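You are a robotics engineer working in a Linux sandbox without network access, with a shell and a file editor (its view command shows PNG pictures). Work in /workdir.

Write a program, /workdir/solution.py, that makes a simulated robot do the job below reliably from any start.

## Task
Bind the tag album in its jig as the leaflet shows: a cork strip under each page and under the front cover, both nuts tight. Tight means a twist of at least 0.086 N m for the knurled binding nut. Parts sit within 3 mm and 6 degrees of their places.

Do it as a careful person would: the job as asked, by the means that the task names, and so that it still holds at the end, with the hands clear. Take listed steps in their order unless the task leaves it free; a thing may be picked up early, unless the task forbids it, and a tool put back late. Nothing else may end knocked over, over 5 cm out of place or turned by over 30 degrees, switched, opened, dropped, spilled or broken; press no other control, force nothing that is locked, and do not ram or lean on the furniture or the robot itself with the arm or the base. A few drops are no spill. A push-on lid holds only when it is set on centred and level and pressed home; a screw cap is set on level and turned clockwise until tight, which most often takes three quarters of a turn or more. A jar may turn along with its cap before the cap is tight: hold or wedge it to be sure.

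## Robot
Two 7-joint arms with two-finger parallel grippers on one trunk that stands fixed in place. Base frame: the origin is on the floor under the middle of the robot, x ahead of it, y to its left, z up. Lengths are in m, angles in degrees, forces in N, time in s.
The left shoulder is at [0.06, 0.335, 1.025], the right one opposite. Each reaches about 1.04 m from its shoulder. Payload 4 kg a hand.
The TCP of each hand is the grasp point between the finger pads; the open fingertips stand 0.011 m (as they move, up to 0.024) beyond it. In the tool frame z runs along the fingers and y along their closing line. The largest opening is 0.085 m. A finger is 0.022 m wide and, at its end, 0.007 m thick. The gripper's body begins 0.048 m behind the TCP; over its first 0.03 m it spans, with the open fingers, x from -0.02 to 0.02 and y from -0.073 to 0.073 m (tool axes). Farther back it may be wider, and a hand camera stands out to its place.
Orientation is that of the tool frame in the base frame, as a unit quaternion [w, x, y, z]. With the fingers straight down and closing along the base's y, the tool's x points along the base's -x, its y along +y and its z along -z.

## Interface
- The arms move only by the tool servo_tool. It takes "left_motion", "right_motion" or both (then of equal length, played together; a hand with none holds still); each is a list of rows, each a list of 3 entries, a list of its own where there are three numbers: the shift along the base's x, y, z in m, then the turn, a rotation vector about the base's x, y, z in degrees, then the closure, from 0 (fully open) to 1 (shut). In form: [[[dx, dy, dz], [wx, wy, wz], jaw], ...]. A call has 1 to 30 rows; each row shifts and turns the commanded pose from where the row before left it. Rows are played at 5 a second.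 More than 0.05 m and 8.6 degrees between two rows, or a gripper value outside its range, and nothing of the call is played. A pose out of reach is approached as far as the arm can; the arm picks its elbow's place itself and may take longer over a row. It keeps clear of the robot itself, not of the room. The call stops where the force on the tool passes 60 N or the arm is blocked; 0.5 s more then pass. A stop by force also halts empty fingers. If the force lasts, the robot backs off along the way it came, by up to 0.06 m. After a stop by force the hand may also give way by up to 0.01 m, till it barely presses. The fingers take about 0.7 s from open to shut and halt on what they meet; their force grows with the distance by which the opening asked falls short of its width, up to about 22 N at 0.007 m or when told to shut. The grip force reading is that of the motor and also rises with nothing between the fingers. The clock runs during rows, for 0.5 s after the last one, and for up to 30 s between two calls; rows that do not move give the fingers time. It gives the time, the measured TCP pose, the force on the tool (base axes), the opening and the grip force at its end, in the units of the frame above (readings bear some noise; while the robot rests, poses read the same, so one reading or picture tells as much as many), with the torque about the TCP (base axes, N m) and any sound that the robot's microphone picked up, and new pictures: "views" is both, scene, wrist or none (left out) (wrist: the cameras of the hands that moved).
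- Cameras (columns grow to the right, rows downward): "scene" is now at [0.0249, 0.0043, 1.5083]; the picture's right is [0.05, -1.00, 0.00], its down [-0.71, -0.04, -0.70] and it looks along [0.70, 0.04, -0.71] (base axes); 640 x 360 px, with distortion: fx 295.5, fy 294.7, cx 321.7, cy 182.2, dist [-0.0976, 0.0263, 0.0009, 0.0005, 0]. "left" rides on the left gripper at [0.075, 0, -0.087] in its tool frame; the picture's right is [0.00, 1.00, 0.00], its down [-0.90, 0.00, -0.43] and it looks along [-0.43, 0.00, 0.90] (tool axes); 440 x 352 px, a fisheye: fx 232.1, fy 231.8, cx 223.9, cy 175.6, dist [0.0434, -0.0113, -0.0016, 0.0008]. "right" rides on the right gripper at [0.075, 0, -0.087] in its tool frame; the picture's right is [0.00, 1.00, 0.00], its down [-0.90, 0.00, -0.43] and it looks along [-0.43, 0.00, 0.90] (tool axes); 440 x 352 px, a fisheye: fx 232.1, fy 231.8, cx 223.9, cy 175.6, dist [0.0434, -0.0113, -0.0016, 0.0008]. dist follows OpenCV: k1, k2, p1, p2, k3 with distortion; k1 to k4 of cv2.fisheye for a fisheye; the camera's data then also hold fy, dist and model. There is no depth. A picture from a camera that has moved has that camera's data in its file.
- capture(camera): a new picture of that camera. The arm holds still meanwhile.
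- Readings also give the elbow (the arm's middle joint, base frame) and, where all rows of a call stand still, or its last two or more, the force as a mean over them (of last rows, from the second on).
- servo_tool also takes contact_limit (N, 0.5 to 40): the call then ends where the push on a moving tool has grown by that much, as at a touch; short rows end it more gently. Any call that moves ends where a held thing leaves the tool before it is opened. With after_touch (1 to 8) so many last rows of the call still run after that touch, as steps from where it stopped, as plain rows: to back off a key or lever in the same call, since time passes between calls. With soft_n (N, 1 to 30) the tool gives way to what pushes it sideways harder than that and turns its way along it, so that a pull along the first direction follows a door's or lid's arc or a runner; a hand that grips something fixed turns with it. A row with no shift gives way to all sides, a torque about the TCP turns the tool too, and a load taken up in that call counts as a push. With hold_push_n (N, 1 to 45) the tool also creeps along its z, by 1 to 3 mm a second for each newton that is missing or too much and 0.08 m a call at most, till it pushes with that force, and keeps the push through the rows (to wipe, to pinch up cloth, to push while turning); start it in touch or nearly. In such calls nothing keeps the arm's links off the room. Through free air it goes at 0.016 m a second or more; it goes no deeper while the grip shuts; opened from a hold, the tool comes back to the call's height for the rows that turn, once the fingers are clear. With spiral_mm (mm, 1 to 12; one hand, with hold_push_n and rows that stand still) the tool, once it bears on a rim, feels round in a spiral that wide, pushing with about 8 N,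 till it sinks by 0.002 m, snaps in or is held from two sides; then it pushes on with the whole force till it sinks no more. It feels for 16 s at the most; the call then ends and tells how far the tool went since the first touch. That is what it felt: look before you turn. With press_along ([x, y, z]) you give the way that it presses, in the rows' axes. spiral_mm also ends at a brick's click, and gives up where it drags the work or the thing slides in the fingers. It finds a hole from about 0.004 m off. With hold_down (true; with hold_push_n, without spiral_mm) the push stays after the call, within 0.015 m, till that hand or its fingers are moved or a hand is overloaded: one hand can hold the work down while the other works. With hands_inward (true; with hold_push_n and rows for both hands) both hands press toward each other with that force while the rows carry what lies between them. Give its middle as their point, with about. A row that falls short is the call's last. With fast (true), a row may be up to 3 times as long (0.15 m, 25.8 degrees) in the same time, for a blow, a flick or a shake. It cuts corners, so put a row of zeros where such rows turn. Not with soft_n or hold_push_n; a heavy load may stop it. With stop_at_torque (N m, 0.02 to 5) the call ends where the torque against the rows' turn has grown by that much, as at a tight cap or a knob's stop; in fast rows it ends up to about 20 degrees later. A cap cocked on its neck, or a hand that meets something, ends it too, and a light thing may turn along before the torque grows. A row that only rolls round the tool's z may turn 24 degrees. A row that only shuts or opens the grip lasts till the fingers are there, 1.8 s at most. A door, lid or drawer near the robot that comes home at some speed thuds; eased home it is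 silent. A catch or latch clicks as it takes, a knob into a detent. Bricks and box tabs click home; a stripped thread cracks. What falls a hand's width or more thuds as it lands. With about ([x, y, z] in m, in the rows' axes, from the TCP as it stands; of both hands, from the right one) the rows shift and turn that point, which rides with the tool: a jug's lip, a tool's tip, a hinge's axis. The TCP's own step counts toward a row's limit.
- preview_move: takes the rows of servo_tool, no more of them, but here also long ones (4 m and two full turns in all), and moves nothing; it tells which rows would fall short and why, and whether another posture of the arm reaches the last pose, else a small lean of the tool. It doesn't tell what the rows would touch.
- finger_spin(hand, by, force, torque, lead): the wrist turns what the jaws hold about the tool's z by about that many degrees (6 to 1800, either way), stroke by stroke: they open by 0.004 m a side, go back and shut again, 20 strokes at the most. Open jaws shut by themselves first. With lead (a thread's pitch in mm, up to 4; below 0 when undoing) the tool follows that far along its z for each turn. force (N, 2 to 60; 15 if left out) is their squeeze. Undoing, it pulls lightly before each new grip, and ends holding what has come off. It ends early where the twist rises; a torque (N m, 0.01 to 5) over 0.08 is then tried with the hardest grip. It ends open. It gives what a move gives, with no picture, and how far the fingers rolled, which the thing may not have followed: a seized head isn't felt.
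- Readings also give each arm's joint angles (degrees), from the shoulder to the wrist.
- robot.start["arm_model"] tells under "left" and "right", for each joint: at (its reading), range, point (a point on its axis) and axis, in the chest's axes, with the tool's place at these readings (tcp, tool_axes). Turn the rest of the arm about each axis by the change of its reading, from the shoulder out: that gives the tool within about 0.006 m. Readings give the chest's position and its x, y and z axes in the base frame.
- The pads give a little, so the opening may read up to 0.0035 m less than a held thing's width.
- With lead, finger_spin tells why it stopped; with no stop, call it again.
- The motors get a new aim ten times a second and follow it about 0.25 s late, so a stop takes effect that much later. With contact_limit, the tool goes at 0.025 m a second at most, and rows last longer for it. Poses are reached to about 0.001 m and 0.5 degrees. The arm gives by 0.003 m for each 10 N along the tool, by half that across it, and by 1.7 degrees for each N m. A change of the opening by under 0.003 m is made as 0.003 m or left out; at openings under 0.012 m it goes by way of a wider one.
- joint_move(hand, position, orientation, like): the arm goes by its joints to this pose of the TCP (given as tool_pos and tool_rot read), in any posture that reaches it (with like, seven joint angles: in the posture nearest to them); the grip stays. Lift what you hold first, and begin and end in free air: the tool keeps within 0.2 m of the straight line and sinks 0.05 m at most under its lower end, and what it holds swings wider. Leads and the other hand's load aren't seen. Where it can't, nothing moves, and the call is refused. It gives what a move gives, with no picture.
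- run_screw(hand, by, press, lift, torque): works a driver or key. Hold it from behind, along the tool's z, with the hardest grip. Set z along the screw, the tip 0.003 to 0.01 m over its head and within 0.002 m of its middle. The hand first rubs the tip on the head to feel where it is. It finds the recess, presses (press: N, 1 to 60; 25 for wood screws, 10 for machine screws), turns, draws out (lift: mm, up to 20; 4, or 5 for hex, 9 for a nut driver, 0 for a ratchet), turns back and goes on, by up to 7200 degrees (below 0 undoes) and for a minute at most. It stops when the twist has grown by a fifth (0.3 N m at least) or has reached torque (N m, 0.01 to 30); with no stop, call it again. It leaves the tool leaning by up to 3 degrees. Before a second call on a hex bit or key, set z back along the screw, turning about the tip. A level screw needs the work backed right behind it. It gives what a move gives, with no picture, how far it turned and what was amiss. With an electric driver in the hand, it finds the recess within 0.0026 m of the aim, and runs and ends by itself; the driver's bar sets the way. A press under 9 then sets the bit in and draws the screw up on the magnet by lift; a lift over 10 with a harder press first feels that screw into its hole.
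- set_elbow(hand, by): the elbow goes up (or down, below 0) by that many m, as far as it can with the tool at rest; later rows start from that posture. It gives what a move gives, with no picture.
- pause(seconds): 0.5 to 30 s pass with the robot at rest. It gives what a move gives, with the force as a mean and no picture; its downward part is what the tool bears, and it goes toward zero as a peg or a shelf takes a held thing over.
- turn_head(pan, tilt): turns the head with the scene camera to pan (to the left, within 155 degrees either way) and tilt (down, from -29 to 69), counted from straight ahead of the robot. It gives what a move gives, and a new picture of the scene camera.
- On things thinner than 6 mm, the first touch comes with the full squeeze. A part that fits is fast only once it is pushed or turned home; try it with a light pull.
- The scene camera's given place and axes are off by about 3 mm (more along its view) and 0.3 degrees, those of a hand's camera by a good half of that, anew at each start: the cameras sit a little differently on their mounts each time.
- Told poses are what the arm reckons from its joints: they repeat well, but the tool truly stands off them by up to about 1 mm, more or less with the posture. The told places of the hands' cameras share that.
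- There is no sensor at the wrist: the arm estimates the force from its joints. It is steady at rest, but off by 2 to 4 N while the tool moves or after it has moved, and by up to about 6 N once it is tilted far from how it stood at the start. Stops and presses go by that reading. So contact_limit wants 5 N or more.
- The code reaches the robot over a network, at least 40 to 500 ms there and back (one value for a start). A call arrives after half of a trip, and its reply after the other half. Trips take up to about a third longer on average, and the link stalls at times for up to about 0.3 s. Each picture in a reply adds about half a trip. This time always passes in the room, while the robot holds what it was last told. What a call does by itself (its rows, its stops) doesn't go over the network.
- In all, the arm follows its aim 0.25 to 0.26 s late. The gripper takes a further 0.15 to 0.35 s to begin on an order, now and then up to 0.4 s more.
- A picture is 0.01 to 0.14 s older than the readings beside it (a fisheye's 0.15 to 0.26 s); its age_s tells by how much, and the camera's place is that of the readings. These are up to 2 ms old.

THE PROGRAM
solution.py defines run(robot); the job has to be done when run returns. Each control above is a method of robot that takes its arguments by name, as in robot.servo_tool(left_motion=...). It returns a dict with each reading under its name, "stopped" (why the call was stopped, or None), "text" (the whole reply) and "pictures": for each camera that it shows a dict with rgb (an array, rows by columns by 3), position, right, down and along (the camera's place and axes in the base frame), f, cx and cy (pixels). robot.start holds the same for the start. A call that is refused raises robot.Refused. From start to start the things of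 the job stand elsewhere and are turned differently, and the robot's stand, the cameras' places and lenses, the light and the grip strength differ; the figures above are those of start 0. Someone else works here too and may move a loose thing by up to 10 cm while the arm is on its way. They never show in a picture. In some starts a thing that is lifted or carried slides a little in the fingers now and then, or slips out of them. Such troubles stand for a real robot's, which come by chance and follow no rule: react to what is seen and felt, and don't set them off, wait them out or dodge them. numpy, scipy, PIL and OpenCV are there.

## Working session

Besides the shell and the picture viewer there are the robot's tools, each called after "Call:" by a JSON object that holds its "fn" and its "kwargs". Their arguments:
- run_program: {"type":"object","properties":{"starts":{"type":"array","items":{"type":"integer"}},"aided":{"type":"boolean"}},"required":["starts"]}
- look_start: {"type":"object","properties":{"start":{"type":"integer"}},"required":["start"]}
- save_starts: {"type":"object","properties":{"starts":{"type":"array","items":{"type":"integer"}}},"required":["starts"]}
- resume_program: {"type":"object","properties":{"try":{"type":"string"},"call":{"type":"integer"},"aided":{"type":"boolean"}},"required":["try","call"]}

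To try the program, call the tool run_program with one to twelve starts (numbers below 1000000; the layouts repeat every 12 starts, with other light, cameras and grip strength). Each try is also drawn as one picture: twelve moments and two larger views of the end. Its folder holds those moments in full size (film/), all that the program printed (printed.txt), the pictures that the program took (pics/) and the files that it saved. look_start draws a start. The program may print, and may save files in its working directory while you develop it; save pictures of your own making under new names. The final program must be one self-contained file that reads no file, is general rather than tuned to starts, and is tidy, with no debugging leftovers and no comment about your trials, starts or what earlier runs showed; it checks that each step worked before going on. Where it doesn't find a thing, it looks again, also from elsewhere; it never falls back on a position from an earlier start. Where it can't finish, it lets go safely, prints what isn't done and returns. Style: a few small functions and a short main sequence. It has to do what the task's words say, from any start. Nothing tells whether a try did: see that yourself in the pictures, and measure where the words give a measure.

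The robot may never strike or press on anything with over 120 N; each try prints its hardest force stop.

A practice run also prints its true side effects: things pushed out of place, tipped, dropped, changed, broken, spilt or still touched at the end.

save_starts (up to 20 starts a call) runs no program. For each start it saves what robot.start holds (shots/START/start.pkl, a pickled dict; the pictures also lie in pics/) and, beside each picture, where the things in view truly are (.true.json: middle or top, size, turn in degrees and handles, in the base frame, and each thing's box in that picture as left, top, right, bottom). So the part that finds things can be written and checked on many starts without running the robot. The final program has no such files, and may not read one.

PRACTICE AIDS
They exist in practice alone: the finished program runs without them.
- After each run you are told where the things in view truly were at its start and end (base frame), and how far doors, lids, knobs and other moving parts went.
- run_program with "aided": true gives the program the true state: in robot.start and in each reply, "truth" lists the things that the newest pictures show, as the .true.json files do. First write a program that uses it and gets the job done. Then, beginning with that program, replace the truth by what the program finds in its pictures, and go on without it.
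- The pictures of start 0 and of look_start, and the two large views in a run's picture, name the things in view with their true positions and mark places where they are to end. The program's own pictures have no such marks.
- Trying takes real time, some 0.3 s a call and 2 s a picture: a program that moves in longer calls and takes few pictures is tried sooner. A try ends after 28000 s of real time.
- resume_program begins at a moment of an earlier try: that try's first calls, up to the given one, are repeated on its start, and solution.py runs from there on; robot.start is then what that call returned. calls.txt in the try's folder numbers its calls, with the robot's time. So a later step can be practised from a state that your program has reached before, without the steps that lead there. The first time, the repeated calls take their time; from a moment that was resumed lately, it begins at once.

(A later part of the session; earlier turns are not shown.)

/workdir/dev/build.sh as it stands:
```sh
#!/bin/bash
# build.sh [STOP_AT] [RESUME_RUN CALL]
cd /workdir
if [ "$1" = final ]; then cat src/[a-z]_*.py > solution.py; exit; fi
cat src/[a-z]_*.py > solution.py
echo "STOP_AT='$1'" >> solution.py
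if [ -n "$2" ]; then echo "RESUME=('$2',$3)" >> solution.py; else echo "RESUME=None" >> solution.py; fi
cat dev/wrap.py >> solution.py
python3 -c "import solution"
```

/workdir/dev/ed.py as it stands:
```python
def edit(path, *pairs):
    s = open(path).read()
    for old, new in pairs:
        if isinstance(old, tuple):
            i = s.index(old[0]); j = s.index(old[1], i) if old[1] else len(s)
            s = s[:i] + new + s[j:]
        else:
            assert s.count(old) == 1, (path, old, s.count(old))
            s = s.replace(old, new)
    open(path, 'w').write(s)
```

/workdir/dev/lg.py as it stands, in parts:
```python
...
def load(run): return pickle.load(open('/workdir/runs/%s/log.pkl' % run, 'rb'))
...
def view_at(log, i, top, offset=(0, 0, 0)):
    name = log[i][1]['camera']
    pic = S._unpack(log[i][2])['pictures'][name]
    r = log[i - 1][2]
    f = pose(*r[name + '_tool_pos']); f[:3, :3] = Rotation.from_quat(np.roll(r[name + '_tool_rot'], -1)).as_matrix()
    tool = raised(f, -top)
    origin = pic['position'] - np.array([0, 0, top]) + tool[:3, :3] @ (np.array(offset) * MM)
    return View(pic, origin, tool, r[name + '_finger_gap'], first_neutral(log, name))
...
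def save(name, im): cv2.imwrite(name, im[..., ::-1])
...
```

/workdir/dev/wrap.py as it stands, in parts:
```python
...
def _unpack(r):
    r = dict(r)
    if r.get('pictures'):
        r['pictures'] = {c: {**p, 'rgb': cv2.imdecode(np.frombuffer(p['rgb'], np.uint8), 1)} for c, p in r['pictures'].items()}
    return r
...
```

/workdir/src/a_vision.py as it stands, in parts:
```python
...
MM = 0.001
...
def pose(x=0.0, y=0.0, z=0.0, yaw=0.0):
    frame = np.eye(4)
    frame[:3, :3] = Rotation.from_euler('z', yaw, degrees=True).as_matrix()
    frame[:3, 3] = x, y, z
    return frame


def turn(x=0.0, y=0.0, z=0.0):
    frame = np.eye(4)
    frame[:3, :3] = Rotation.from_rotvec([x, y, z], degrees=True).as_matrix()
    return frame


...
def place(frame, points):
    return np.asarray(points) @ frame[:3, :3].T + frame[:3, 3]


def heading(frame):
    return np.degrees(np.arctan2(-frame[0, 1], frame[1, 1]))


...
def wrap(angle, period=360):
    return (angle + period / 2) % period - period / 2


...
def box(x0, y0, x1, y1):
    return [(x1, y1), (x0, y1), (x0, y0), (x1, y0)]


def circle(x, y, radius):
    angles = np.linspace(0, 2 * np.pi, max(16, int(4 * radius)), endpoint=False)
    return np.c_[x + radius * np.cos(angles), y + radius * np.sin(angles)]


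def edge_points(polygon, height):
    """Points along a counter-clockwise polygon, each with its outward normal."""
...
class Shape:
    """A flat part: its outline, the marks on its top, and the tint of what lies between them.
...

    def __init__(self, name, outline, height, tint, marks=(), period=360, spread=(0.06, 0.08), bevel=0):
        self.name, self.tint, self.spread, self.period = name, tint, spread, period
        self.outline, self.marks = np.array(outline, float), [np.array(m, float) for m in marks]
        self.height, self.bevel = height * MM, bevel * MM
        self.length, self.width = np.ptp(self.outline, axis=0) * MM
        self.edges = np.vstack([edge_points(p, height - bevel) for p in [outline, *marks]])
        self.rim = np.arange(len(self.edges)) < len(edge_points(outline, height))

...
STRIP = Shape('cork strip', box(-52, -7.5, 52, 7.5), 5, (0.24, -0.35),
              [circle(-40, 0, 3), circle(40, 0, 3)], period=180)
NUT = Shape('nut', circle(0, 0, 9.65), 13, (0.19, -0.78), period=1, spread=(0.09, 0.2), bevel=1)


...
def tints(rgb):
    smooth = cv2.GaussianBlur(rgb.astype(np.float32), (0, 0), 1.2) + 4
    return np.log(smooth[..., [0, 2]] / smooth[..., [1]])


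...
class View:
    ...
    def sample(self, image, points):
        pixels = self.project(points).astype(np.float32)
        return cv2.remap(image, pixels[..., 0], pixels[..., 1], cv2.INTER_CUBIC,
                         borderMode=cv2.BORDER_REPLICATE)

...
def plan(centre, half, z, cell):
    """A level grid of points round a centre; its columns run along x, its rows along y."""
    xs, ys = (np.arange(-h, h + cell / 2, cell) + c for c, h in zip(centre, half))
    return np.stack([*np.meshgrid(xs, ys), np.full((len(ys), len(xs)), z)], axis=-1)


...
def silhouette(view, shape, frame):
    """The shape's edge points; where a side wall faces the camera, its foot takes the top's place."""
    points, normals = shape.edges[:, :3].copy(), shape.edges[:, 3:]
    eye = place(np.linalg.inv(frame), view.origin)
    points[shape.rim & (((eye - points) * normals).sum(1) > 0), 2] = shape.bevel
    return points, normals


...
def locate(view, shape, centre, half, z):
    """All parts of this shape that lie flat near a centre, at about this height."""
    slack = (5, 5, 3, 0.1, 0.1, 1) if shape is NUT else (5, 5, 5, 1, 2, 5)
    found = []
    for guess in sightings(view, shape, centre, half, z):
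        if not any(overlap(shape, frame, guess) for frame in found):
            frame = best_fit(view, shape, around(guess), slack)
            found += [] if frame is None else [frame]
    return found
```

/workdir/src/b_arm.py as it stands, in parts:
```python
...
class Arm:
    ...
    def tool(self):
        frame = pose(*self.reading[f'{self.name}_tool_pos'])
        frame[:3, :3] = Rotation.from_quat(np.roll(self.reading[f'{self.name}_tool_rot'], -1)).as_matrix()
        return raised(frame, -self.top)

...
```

View /tmp/o.png

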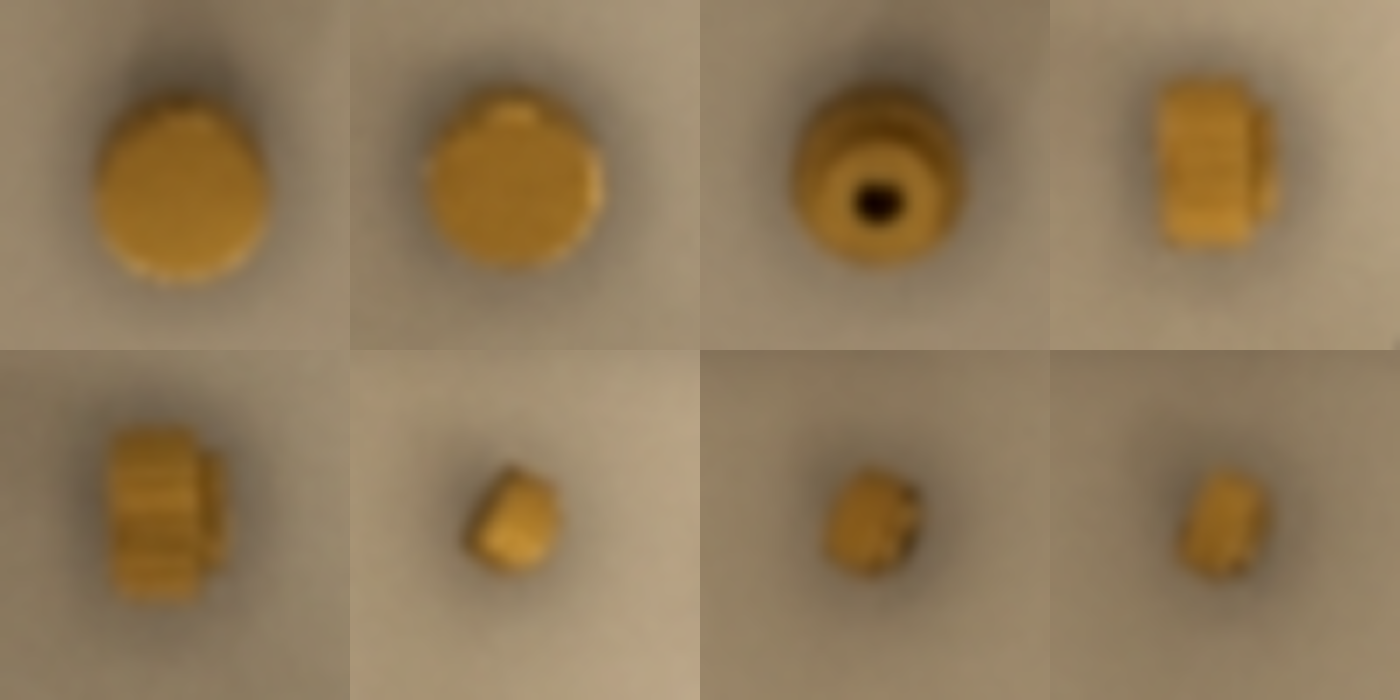

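```bash
cd /workdir && f() { awk "/close_in $2/{c++} c==$3" runs/014_start$1/trace.txt | sed '/STEP add_layer/q' | grep -v "servo_tool" | cut -c1-175 | tail -n +$4; }; f 15 pink 1 5; echo; f 20 cork 2 5
```

```text
#222 384s see_held q0.93 [664.7 -6.3 67.8 y-89.72 t0.35] hand [0.18 -0.44 17.45 | -0.13 -0.43 -0.12] true 665 -6 68 y-90 t0
#224 388s feel left False off [0.08 0.09 0.65 | 0.11 0.14 -0.08] F [1.0, -0.1, -1.0]
#226 389s see_held q0.94 [664.9 -6.6 48.5 y-89.79 t0.29] hand [0.12 -0.38 17.28 | -0.17 -0.29 -0.05] true 665 -7 49 y-90 t0
#227 392s feel left True off [-0.20 0.23 -4.02 | -0.17 0.04 -0.00] F [0.2, 0.7, -0.2]
#229 393s see_held q0.92 [665.2 -7.0 43.0 y-89.80 t0.55] hand [0.02 -0.23 17.31 | -0.48 -0.58 -0.03] true 665 -7 43 y-90 t0
#230 399s rub off [-0.13 -0.60 0.59 | -0.16 -0.42 0.10] F [1.3, -0.7, 2.5]
#231 400s feel left False off [-0.09 -0.33 -3.70 | -0.24 -0.34 0.01] F [-0.6, 0.5, 5.9]
#233 402s see_held q0.91 [664.6 -6.8 42.7 y-89.73 t0.29] hand [0.24 -0.18 17.34 | -0.48 -0.40 -0.11] true 665 -6 43 y-90 t0
#234 408s rub off [0.13 -0.26 0.22 | -0.08 -0.16 -0.06] F [0.2, 0.5, 3.3]
#235 409s feel left False off [0.06 -0.19 -3.66 | -0.32 -0.24 -0.06] F [-0.9, 0.9, 5.2]
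#237 410s see_held q0.92 [664.6 -6.7 42.7 y-89.78 t0.34] hand [0.30 -0.34 17.31 | -0.47 -0.29 -0.05] true 665 -6 43 y-90 t0
#238 417s rub off [0.16 -0.41 0.22 | -0.07 -0.05 0.07] F [0.4, -0.3, 2.6]
#239 418s feel left False off [0.08 -0.24 -3.69 | -0.31 -0.13 -0.01] F [-1.0, 0.3, 4.8]
#241 419s see_held q0.93 [664.7 -6.7 42.7 y-89.81 t0.25] hand [0.10 -0.33 17.68 | -0.35 -0.32 -0.03] true 665 -6 43 y-90 t0
#242 425s rub off [0.08 -0.67 0.01 | 0.14 0.00 0.02] F [0.3, 0.3, 2.5]
#243 427s feel left False off [0.10 -0.49 -3.72 | -0.11 -0.08 0.01] F [-0.5, 1.0, 6.4]
#245 428s see_held q0.91 [664.6 -6.8 42.6 y-89.78 t0.26] hand [0.07 -0.31 17.76 | -0.41 -0.44 -0.06] true 665 -7 43 y-90 t0
#246 434s rub off [0.18 -0.27 0.03 | -0.01 -0.19 -0.01] F [0.8, -0.2, 2.8]
#252 440s on_posts pink page q0.98 [664.8 -7.0 33.4 y-89.58 t0.01] true 665 -7 33 y-90 t0
#252 440s attempt STEP add_layer ['pink page'] True

#260 515s see_held q0.90 [682.8 -18.3 66.4 y89.62 t0.51] hand [-0.38 -0.53 25.61 | 0.07 -0.50 0.21] true 683 -18 68 y90 t0
#262 519s feel right False off [-0.41 0.14 -1.39 | -0.09 -0.18 0.07] F [-0.4, -3.0, 2.1]
#264 521s see_held q0.97 [683.3 -17.4 49.0 y90.00 t0.82] hand [-0.31 -0.37 25.26 | 0.09 0.33 0.33] true 684 -17 50 y90 t0
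#265 524s feel right False off [-0.13 -0.08 -2.54 | -0.23 0.33 -0.30] F [-2.5, -3.0, 3.7]
#267 525s see_held q0.87 [683.2 -17.7 42.0 y90.48 t0.74] hand [-0.18 -0.38 24.82 | -0.02 0.66 0.33] true 684 -17 43 y91 t0
#268 532s rub off [-0.03 -0.64 0.05 | -0.03 0.33 -0.13] F [-0.4, -2.1, 4.0]
#269 533s feel right False off [-0.07 -0.54 -3.28 | -0.03 0.50 -0.13] F [-1.0, -2.6, 5.5]
#271 535s see_held q0.85 [682.9 -17.8 42.0 y90.34 t0.41] hand [-0.31 -0.24 25.12 | -0.09 0.61 0.31] true 683 -17 43 y91 t0
#272 541s rub off [-0.13 -0.44 0.16 | -0.10 0.29 -0.16] F [-1.3, -2.3, 3.5]
#273 543s feel right False off [-0.17 -0.34 -2.98 | -0.10 0.45 -0.16] F [-2.4, -2.9, 5.9]
#275 544s see_held q0.84 [682.9 -17.7 41.8 y90.28 t0.32] hand [-0.26 -0.29 25.28 | -0.10 0.47 0.36] true 683 -17 43 y91 t0
#276 551s rub off [-0.02 -0.49 0.11 | -0.10 0.14 -0.10] F [0.3, -1.9, 2.2]
#277 552s feel right False off [-0.05 -0.39 -2.83 | -0.10 0.30 -0.10] F [-0.9, -2.6, 4.8]
#279 554s see_held q0.88 [682.9 -17.8 42.0 y90.32 t0.41] hand [-0.29 -0.34 25.06 | -0.20 0.52 0.33] true 683 -17 43 y91 t0
#280 560s rub off [-0.08 -0.38 0.25 | -0.20 0.20 -0.14] F [0.0, -1.1, 2.9]
#281 562s feel right False off [-0.11 -0.29 -3.05 | -0.20 0.20 -0.14] F [-1.1, -1.8, 5.4]
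#283 563s see_held q0.84 [683.0 -17.6 42.4 y90.22 t0.54] hand [-0.09 -0.32 24.73 | -0.06 0.86 0.43] true 683 -17 43 y91 t0
#284 570s rub off [0.18 -0.50 0.17 | -0.06 0.21 -0.04] F [-0.2, -2.6, 2.4]
#290 577s on_posts cork strip q0.92 [682.4 -18.4 39.7 y-89.88 t0.04] true 683 -17 43 y90 t0
#292 584s feel right True off [-0.16 -0.16 -14.80 | -0.16 0.16 0.02] F [-2.2, -1.4, 1.8]
#293 590s rub off [0.04 -0.46 0.10 | 0.24 0.08 0.02] F [0.5, -2.0, 3.3]
#294 592s feel right True off [0.04 -0.56 -14.80 | 0.24 0.08 0.02] F [-1.0, -1.4, 2.3]
#295 598s rub off [-0.06 0.44 1.50 | -0.16 -0.32 0.02] F [-1.3, -0.9, 0.1]
#296 600s feel right False off [0.24 0.54 -0.10 | -0.16 -0.32 0.02] F [-1.3, -2.2, 1.7]
#297 602s coax_down 
#301 606s on_posts cork strip q0.95 [683.1 -19.0 27.4 y-89.88 t0.01] true 684 -18 28 y90 t0
#301 606s attempt STEP add_layer ['cork strip'] True
```

```bash
cd /workdir && python3 - <<'EOF'
import json, glob
for t in json.load(open(sorted(glob.glob('shots/8/pics/*scene.true.json') + glob.glob('shots/8/*scene.true.json'))[0])):
    if isinstance(t, dict): print({k: t[k] for k in t if k in ('name', 'centre', 'size', 'yaw', 'middle', 'turn')})
EOF
cat > /tmp/t.py <<'EOF'
import sys; sys.path.insert(0, '/workdir/dev')
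from lg import *
log = load('014_start20')
caps = [i for i, e in enumerate(log) if e[0] == 'capture']
sel = [i for i in caps if 198 < i < 214]
print(sel, {t['name']: t['size'] for t in log[sel[0]][2]['truth']})
ims = [cv2.resize(S._unpack(log[i][2])['pictures'][log[i][1]['camera']]['rgb'], None, fx=1.6, fy=1.6, interpolation=cv2.INTER_CUBIC) for i in sel[:4]]
save('/tmp/o.png', np.vstack([np.hstack(ims[:2]), np.hstack(ims[2:])]))
EOF
python3 /tmp/t.py
```

```text
Traceback (most recent call last):
  File "/tmp/t.py", line 6, in <module>
    print(sel, {t['name']: t['size'] for t in log[sel[0]][2]['truth']})
                           ~^^^^^^^^
KeyError: 'size'
```

View /tmp/o.png

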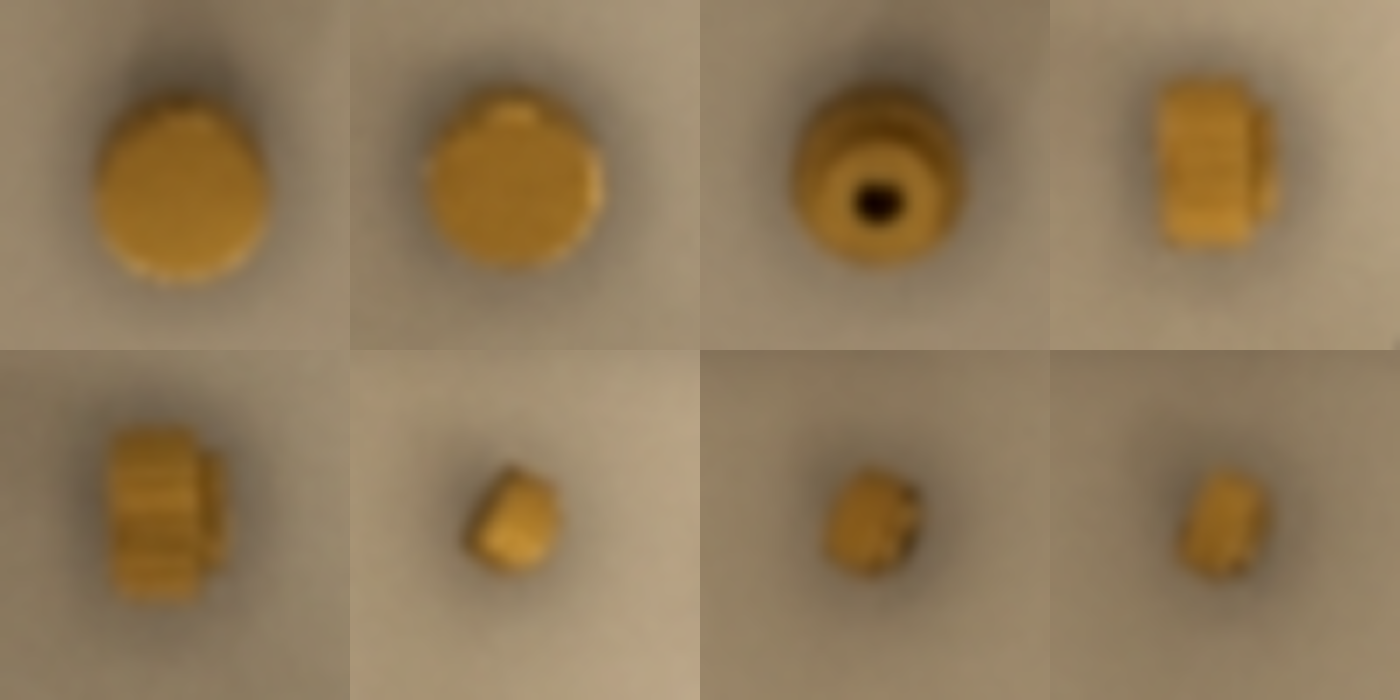

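```bash
cd /workdir && sed -i "s/t\['size'\] for/t.get('size') for/" /tmp/t.py && python3 /tmp/t.py | cut -c1-900
```

```text
[203, 206, 210, 213] {'cork strip': [0.104, 0.015, 0.005], 'green page': [0.13, 0.056, 0.008], 'pink page': [0.13, 0.056, 0.008], 'brown front cover': [0.13, 0.056, 0.003], 'knurled binding nut': [0.02, 0.02, 0.013], 'blue back cover': [0.13, 0.056, 0.035], 'binding jig': [0.16, 0.072, 0.023], 'strip rest': [0.125, 0.06, 0.01], 'page rest': [0.24, 0.08, 0.01], 'album leaflet': [0.42, 0.165, 0.279], 'sheet of pink paper': None, 'middle left small parts cabinet drawer': None}
```

View /tmp/o.png

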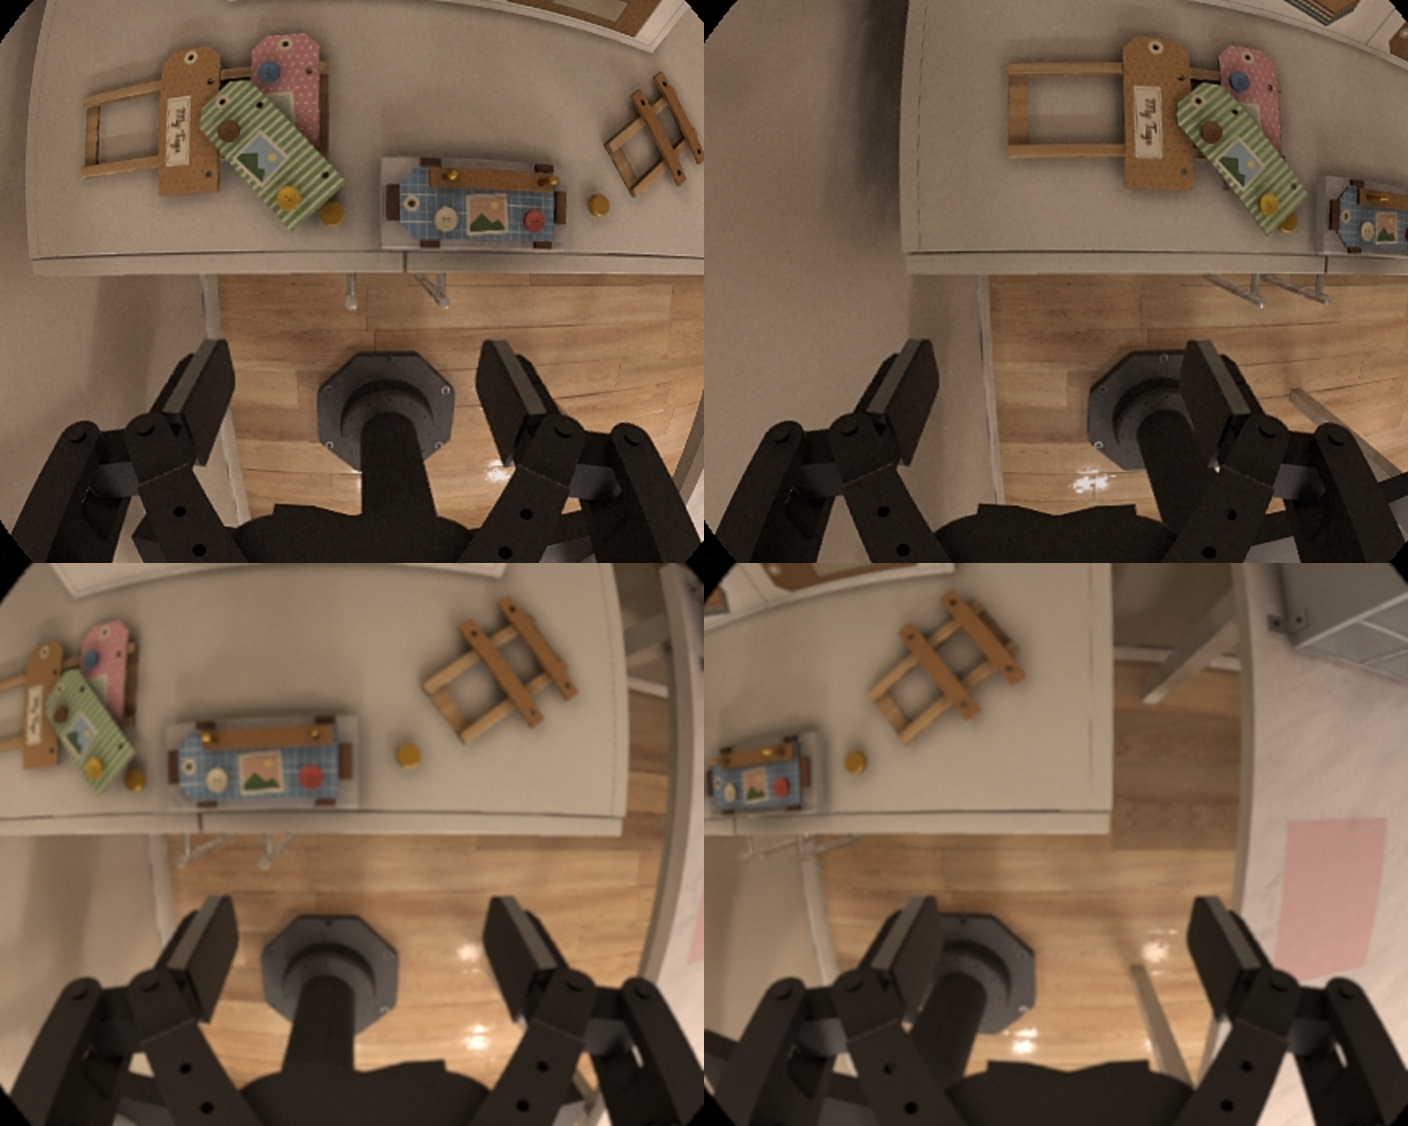

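```bash
cd /workdir && cp -r src dev/src_v3 && cat > /tmp/e1.py <<'EOF'
import sys; sys.path.insert(0, '/workdir/dev')
from ed import edit
edit('src/a_vision.py',
 ('''NUT = Shape('nut', circle(0, 0, 9.65), 13, (0.19, -0.78), period=1, spread=(0.09, 0.2), bevel=1)
''', '''
BRASS, BRASS_SPREAD = (0.19, -0.78), (0.09, 0.2)
NUT = Shape('nut', circle(0, 0, 10), 13, BRASS, period=1, spread=BRASS_SPREAD)
UPTURNED = Shape('upturned nut', circle(0, 0, 10), 13, BRASS, period=1, spread=BRASS_SPREAD)
LYING = Shape('lying nut', box(-5, -10, 8, 10), 20, BRASS, spread=BRASS_SPREAD)
NUT_DRUMS = ((10, 3, 13), (6.5, 0, 3))     # head and collar: radius, from, to
NUTS = {NUT: pose(),                       # how the nut's body stands in the frame of each stance
        UPTURNED: pose(z=13 * MM) @ turn(y=180),
        LYING: pose(8 * MM, 0, 10 * MM) @ turn(y=-90)}
'''),
 ('''period=360, spread=(0.06, 0.08), bevel=0):''', '''period=360, spread=(0.06, 0.08)):'''),
 ('''        self.height, self.bevel = height * MM, bevel * MM
''', '''        self.height = height * MM
'''),
 ('edge_points(p, height - bevel)', 'edge_points(p, height)'),
 ('sum(1) > 0), 2] = shape.bevel', 'sum(1) > 0), 2] = 0'),
 ('''    slack = (5, 5, 3, 0.1, 0.1, 1) if shape is NUT else (5, 5, 5, 1, 2, 5)
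''', '''    slack = (5, 5, 5, 1 if shape is STRIP else 3, 3, 5)
'''))
open('src/a_vision.py', 'a').write('''

def nut_image(view, body, grid):
    """How far each cell of a level grid is hidden from the camera by a nut with its body in this pose."""
    mask = np.zeros(grid.shape[:2], np.uint8)
    for radius, *heights in NUT_DRUMS:
        rays = place(body, [(x * MM, y * MM, z * MM) for x, y in circle(0, 0, radius) for z in heights]) - view.origin
        spots = view.origin + rays * (grid[0, 0, 2] - view.origin[2]) / rays[:, 2:]
        cells = (spots - grid[0, 0])[:, :2] / (grid[1, 1] - grid[0, 0])[:2]
        cv2.fillConvexPoly(mask, cv2.convexHull(np.round(cells * 16).astype(np.int32)), 1, shift=4)
    return cv2.GaussianBlur(mask.astype(np.float32), (0, 0), 3)


def match_nut(view, spot, cell=0.4 * MM):
    """The stance and pose of the nut that lies near a spot, and how well its outline matches."""
    grid, patch = (plan(spot[:2, 3], (half, half), spot[2, 3] + 8 * MM, cell) for half in (0.016, 0.024))
    yellow = -view.sample(view.tints[..., 1].astype(np.float32), patch)
    matches = []
    for shape, yaw in [(NUT, 0), (UPTURNED, 0)] + [(LYING, yaw) for yaw in range(0, 360, 6)]:
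        image = nut_image(view, pose(*spot[:3, 3], yaw) @ NUTS[shape], grid)
        _, score, _, corner = cv2.minMaxLoc(cv2.matchTemplate(yellow, image, cv2.TM_CCOEFF_NORMED))
        matches.append((score, shape, pose(*spot[:3, 3] + patch[corner[::-1]] - grid[0, 0], yaw)))
    return matches
''')
EOF
python3 /tmp/e1.py; dev/build.sh ""; cat > dev/t11.py <<'EOF'
import sys, re, glob; sys.path.insert(0, '/workdir/dev')
from lg import *
def calib(run):
    c = {}
    for l in open('runs/%s/trace.txt' % run):
        m = re.search(r'tune_camera (\w+) top (\S+) offset \[(.*?)\]', l)
        if m: c[m.group(1)] = float(m.group(2)), [float(x) for x in m.group(3).split()]
    return c
if __name__ == '__main__':
  for run in sys.argv[1:]:
    log = load(run); c = calib(run)
    for i, e in enumerate(log):
        if e[0] != 'capture' or e[1]['camera'] not in c: continue
        v = view_at(log, i, *c[e[1]['camera']])
        for t in e[2]['truth']:
            if 'nut' not in t['name'] or t['centre'][2] > .812: continue
            d = np.linalg.norm(np.array(t['centre'][:2]) - v.tool[:2, 3])
            if d > .012 or v.tool[2, 3] > .1: continue
            m = match_nut(v, pose(t['centre'][0] + .003, t['centre'][1] - .002, 0))
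            ly = max(m[2:], key=lambda x: x[0]); b = max(m, key=lambda x: x[0])
            opp = [x for x in m[2:] if abs(wrap(heading(x[2]) - heading(ly[2]))) > 120]
            fl = m[1][2]
            hole = v.sample(v.colours[..., 0], place(fl @ NUTS[UPTURNED], np.c_[circle(0, 0, 1), np.zeros(16)] * MM)[None]).mean()
            ring = v.sample(v.colours[..., 0], place(fl @ NUTS[UPTURNED], np.c_[circle(0, 0, 4.5), np.zeros(18)] * MM)[None]).mean()
            print(run, i, 't%d y%d' % (t['tilt'], t['yaw']), 'up %.3f flip %.3f lying %.3f (y%d, opp %.3f)' % (m[0][0], m[1][0], ly[0], heading(ly[2]), max(x[0] for x in opp)), 'err', np.round((b[2][:2, 3] - t['centre'][:2]) / MM, 1), 'hole %.2f' % (hole / ring))
EOF
python3 dev/t11.py 014_start23 014_start20 014_start15 014_start16 014_start21 013_start17
```

```text
014_start23 54 t0 y-90 up 0.950 flip 0.962 lying 0.970 (y-102, opp 0.968) err [0.6 1.2] hole 0.99
014_start23 80 t0 y31 up 0.946 flip 0.959 lying 0.967 (y102, opp 0.964) err [ 0.6 -1.2] hole 1.00
014_start23 102 t180 y123 up 0.908 flip 0.925 lying 0.947 (y-84, opp 0.945) err [1.  2.4] hole 0.14
014_start23 117 t90 y-28 up 0.818 flip 0.833 lying 0.968 (y-120, opp 0.946) err [1.  1.2] hole 0.98
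014_start23 135 t90 y-28 up 0.813 flip 0.830 lying 0.966 (y-120, opp 0.945) err [1.  1.2] hole 0.94
014_start20 54 t0 y-16 up 0.948 flip 0.962 lying 0.969 (y-90, opp 0.967) err [-0.6  0.4] hole 0.99
014_start20 80 t0 y61 up 0.952 flip 0.965 lying 0.971 (y96, opp 0.968) err [ 1.  -0.8] hole 0.98
014_start20 425 t0 y61 up 0.952 flip 0.967 lying 0.968 (y126, opp 0.963) err [ 2.2 -0.8] hole 0.99
014_start20 457 t0 y3 up 0.947 flip 0.962 lying 0.968 (y-108, opp 0.966) err [0.6 0.8] hole 0.99
014_start20 495 t0 y1 up 0.948 flip 0.962 lying 0.968 (y-102, opp 0.967) err [0.2 0.8] hole 0.99
014_start15 54 t0 y-74 up 0.947 flip 0.959 lying 0.968 (y156, opp 0.964) err [ 1. -2.] hole 1.00
014_start15 69 t0 y-109 up 0.940 flip 0.953 lying 0.964 (y-156, opp 0.962) err [1.8 0. ] hole 1.00
014_start15 329 t0 y-108 up 0.948 flip 0.960 lying 0.972 (y-72, opp 0.971) err [-0.2  1.2] hole 1.01
014_start15 361 t0 y-75 up 0.944 flip 0.958 lying 0.966 (y138, opp 0.964) err [ 1.8 -2. ] hole 0.99
014_start16 53 t0 y-88 up 0.943 flip 0.957 lying 0.968 (y96, opp 0.966) err [ 1.4 -2. ] hole 1.00
014_start16 68 t0 y-38 up 0.950 flip 0.963 lying 0.970 (y138, opp 0.969) err [ 2.6 -2.4] hole 0.99
014_start16 342 t0 y-88 up 0.933 flip 0.947 lying 0.964 (y-126, opp 0.964) err [ 1.  -1.2] hole 0.99
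014_start16 374 t0 y-37 up 0.938 flip 0.953 lying 0.968 (y96, opp 0.965) err [ 2.2 -3.2] hole 1.00
014_start21 54 t0 y123 up 0.956 flip 0.969 lying 0.970 (y-102, opp 0.969) err [-0.6  2. ] hole 0.99
014_start21 69 t0 y40 up 0.958 flip 0.970 lying 0.972 (y114, opp 0.968) err [ 0.6 -1.6] hole 0.99
014_start21 352 t0 y40 up 0.941 flip 0.956 lying 0.969 (y72, opp 0.967) err [ 0.2 -2.4] hole 1.00
014_start21 384 t0 y123 up 0.957 flip 0.970 lying 0.971 (y-108, opp 0.969) err [-0.2  2. ] hole 0.99
013_start17 56 t0 y-78 up 0.949 flip 0.964 lying 0.972 (y-96, opp 0.969) err [0.2 1.2] hole 1.00
013_start17 359 t0 y22 up 0.943 flip 0.957 lying 0.969 (y-41, opp 0.966) err [-1.4  0.8] hole 1.00
013_start17 418 t0 y24 up 0.944 flip 0.957 lying 0.966 (y-48, opp 0.966) err [-1.4  1.2] hole 0.99
013_start17 450 t0 y-77 up 0.948 flip 0.961 lying 0.968 (y144, opp 0.964) err [ 1.4 -0.8] hole 0.98
013_start17 488 t0 y-78 up 0.950 flip 0.963 lying 0.969 (y-108, opp 0.965) err [0.2 0.8] hole 0.98
013_start17 526 t0 y-77 up 0.948 flip 0.963 lying 0.972 (y-90, opp 0.968) err [0.2 1.2] hole 0.98
013_start17 564 t0 y-77 up 0.948 flip 0.962 lying 0.969 (y-96, opp 0.967) err [0.2 1.6] hole 1.00
```

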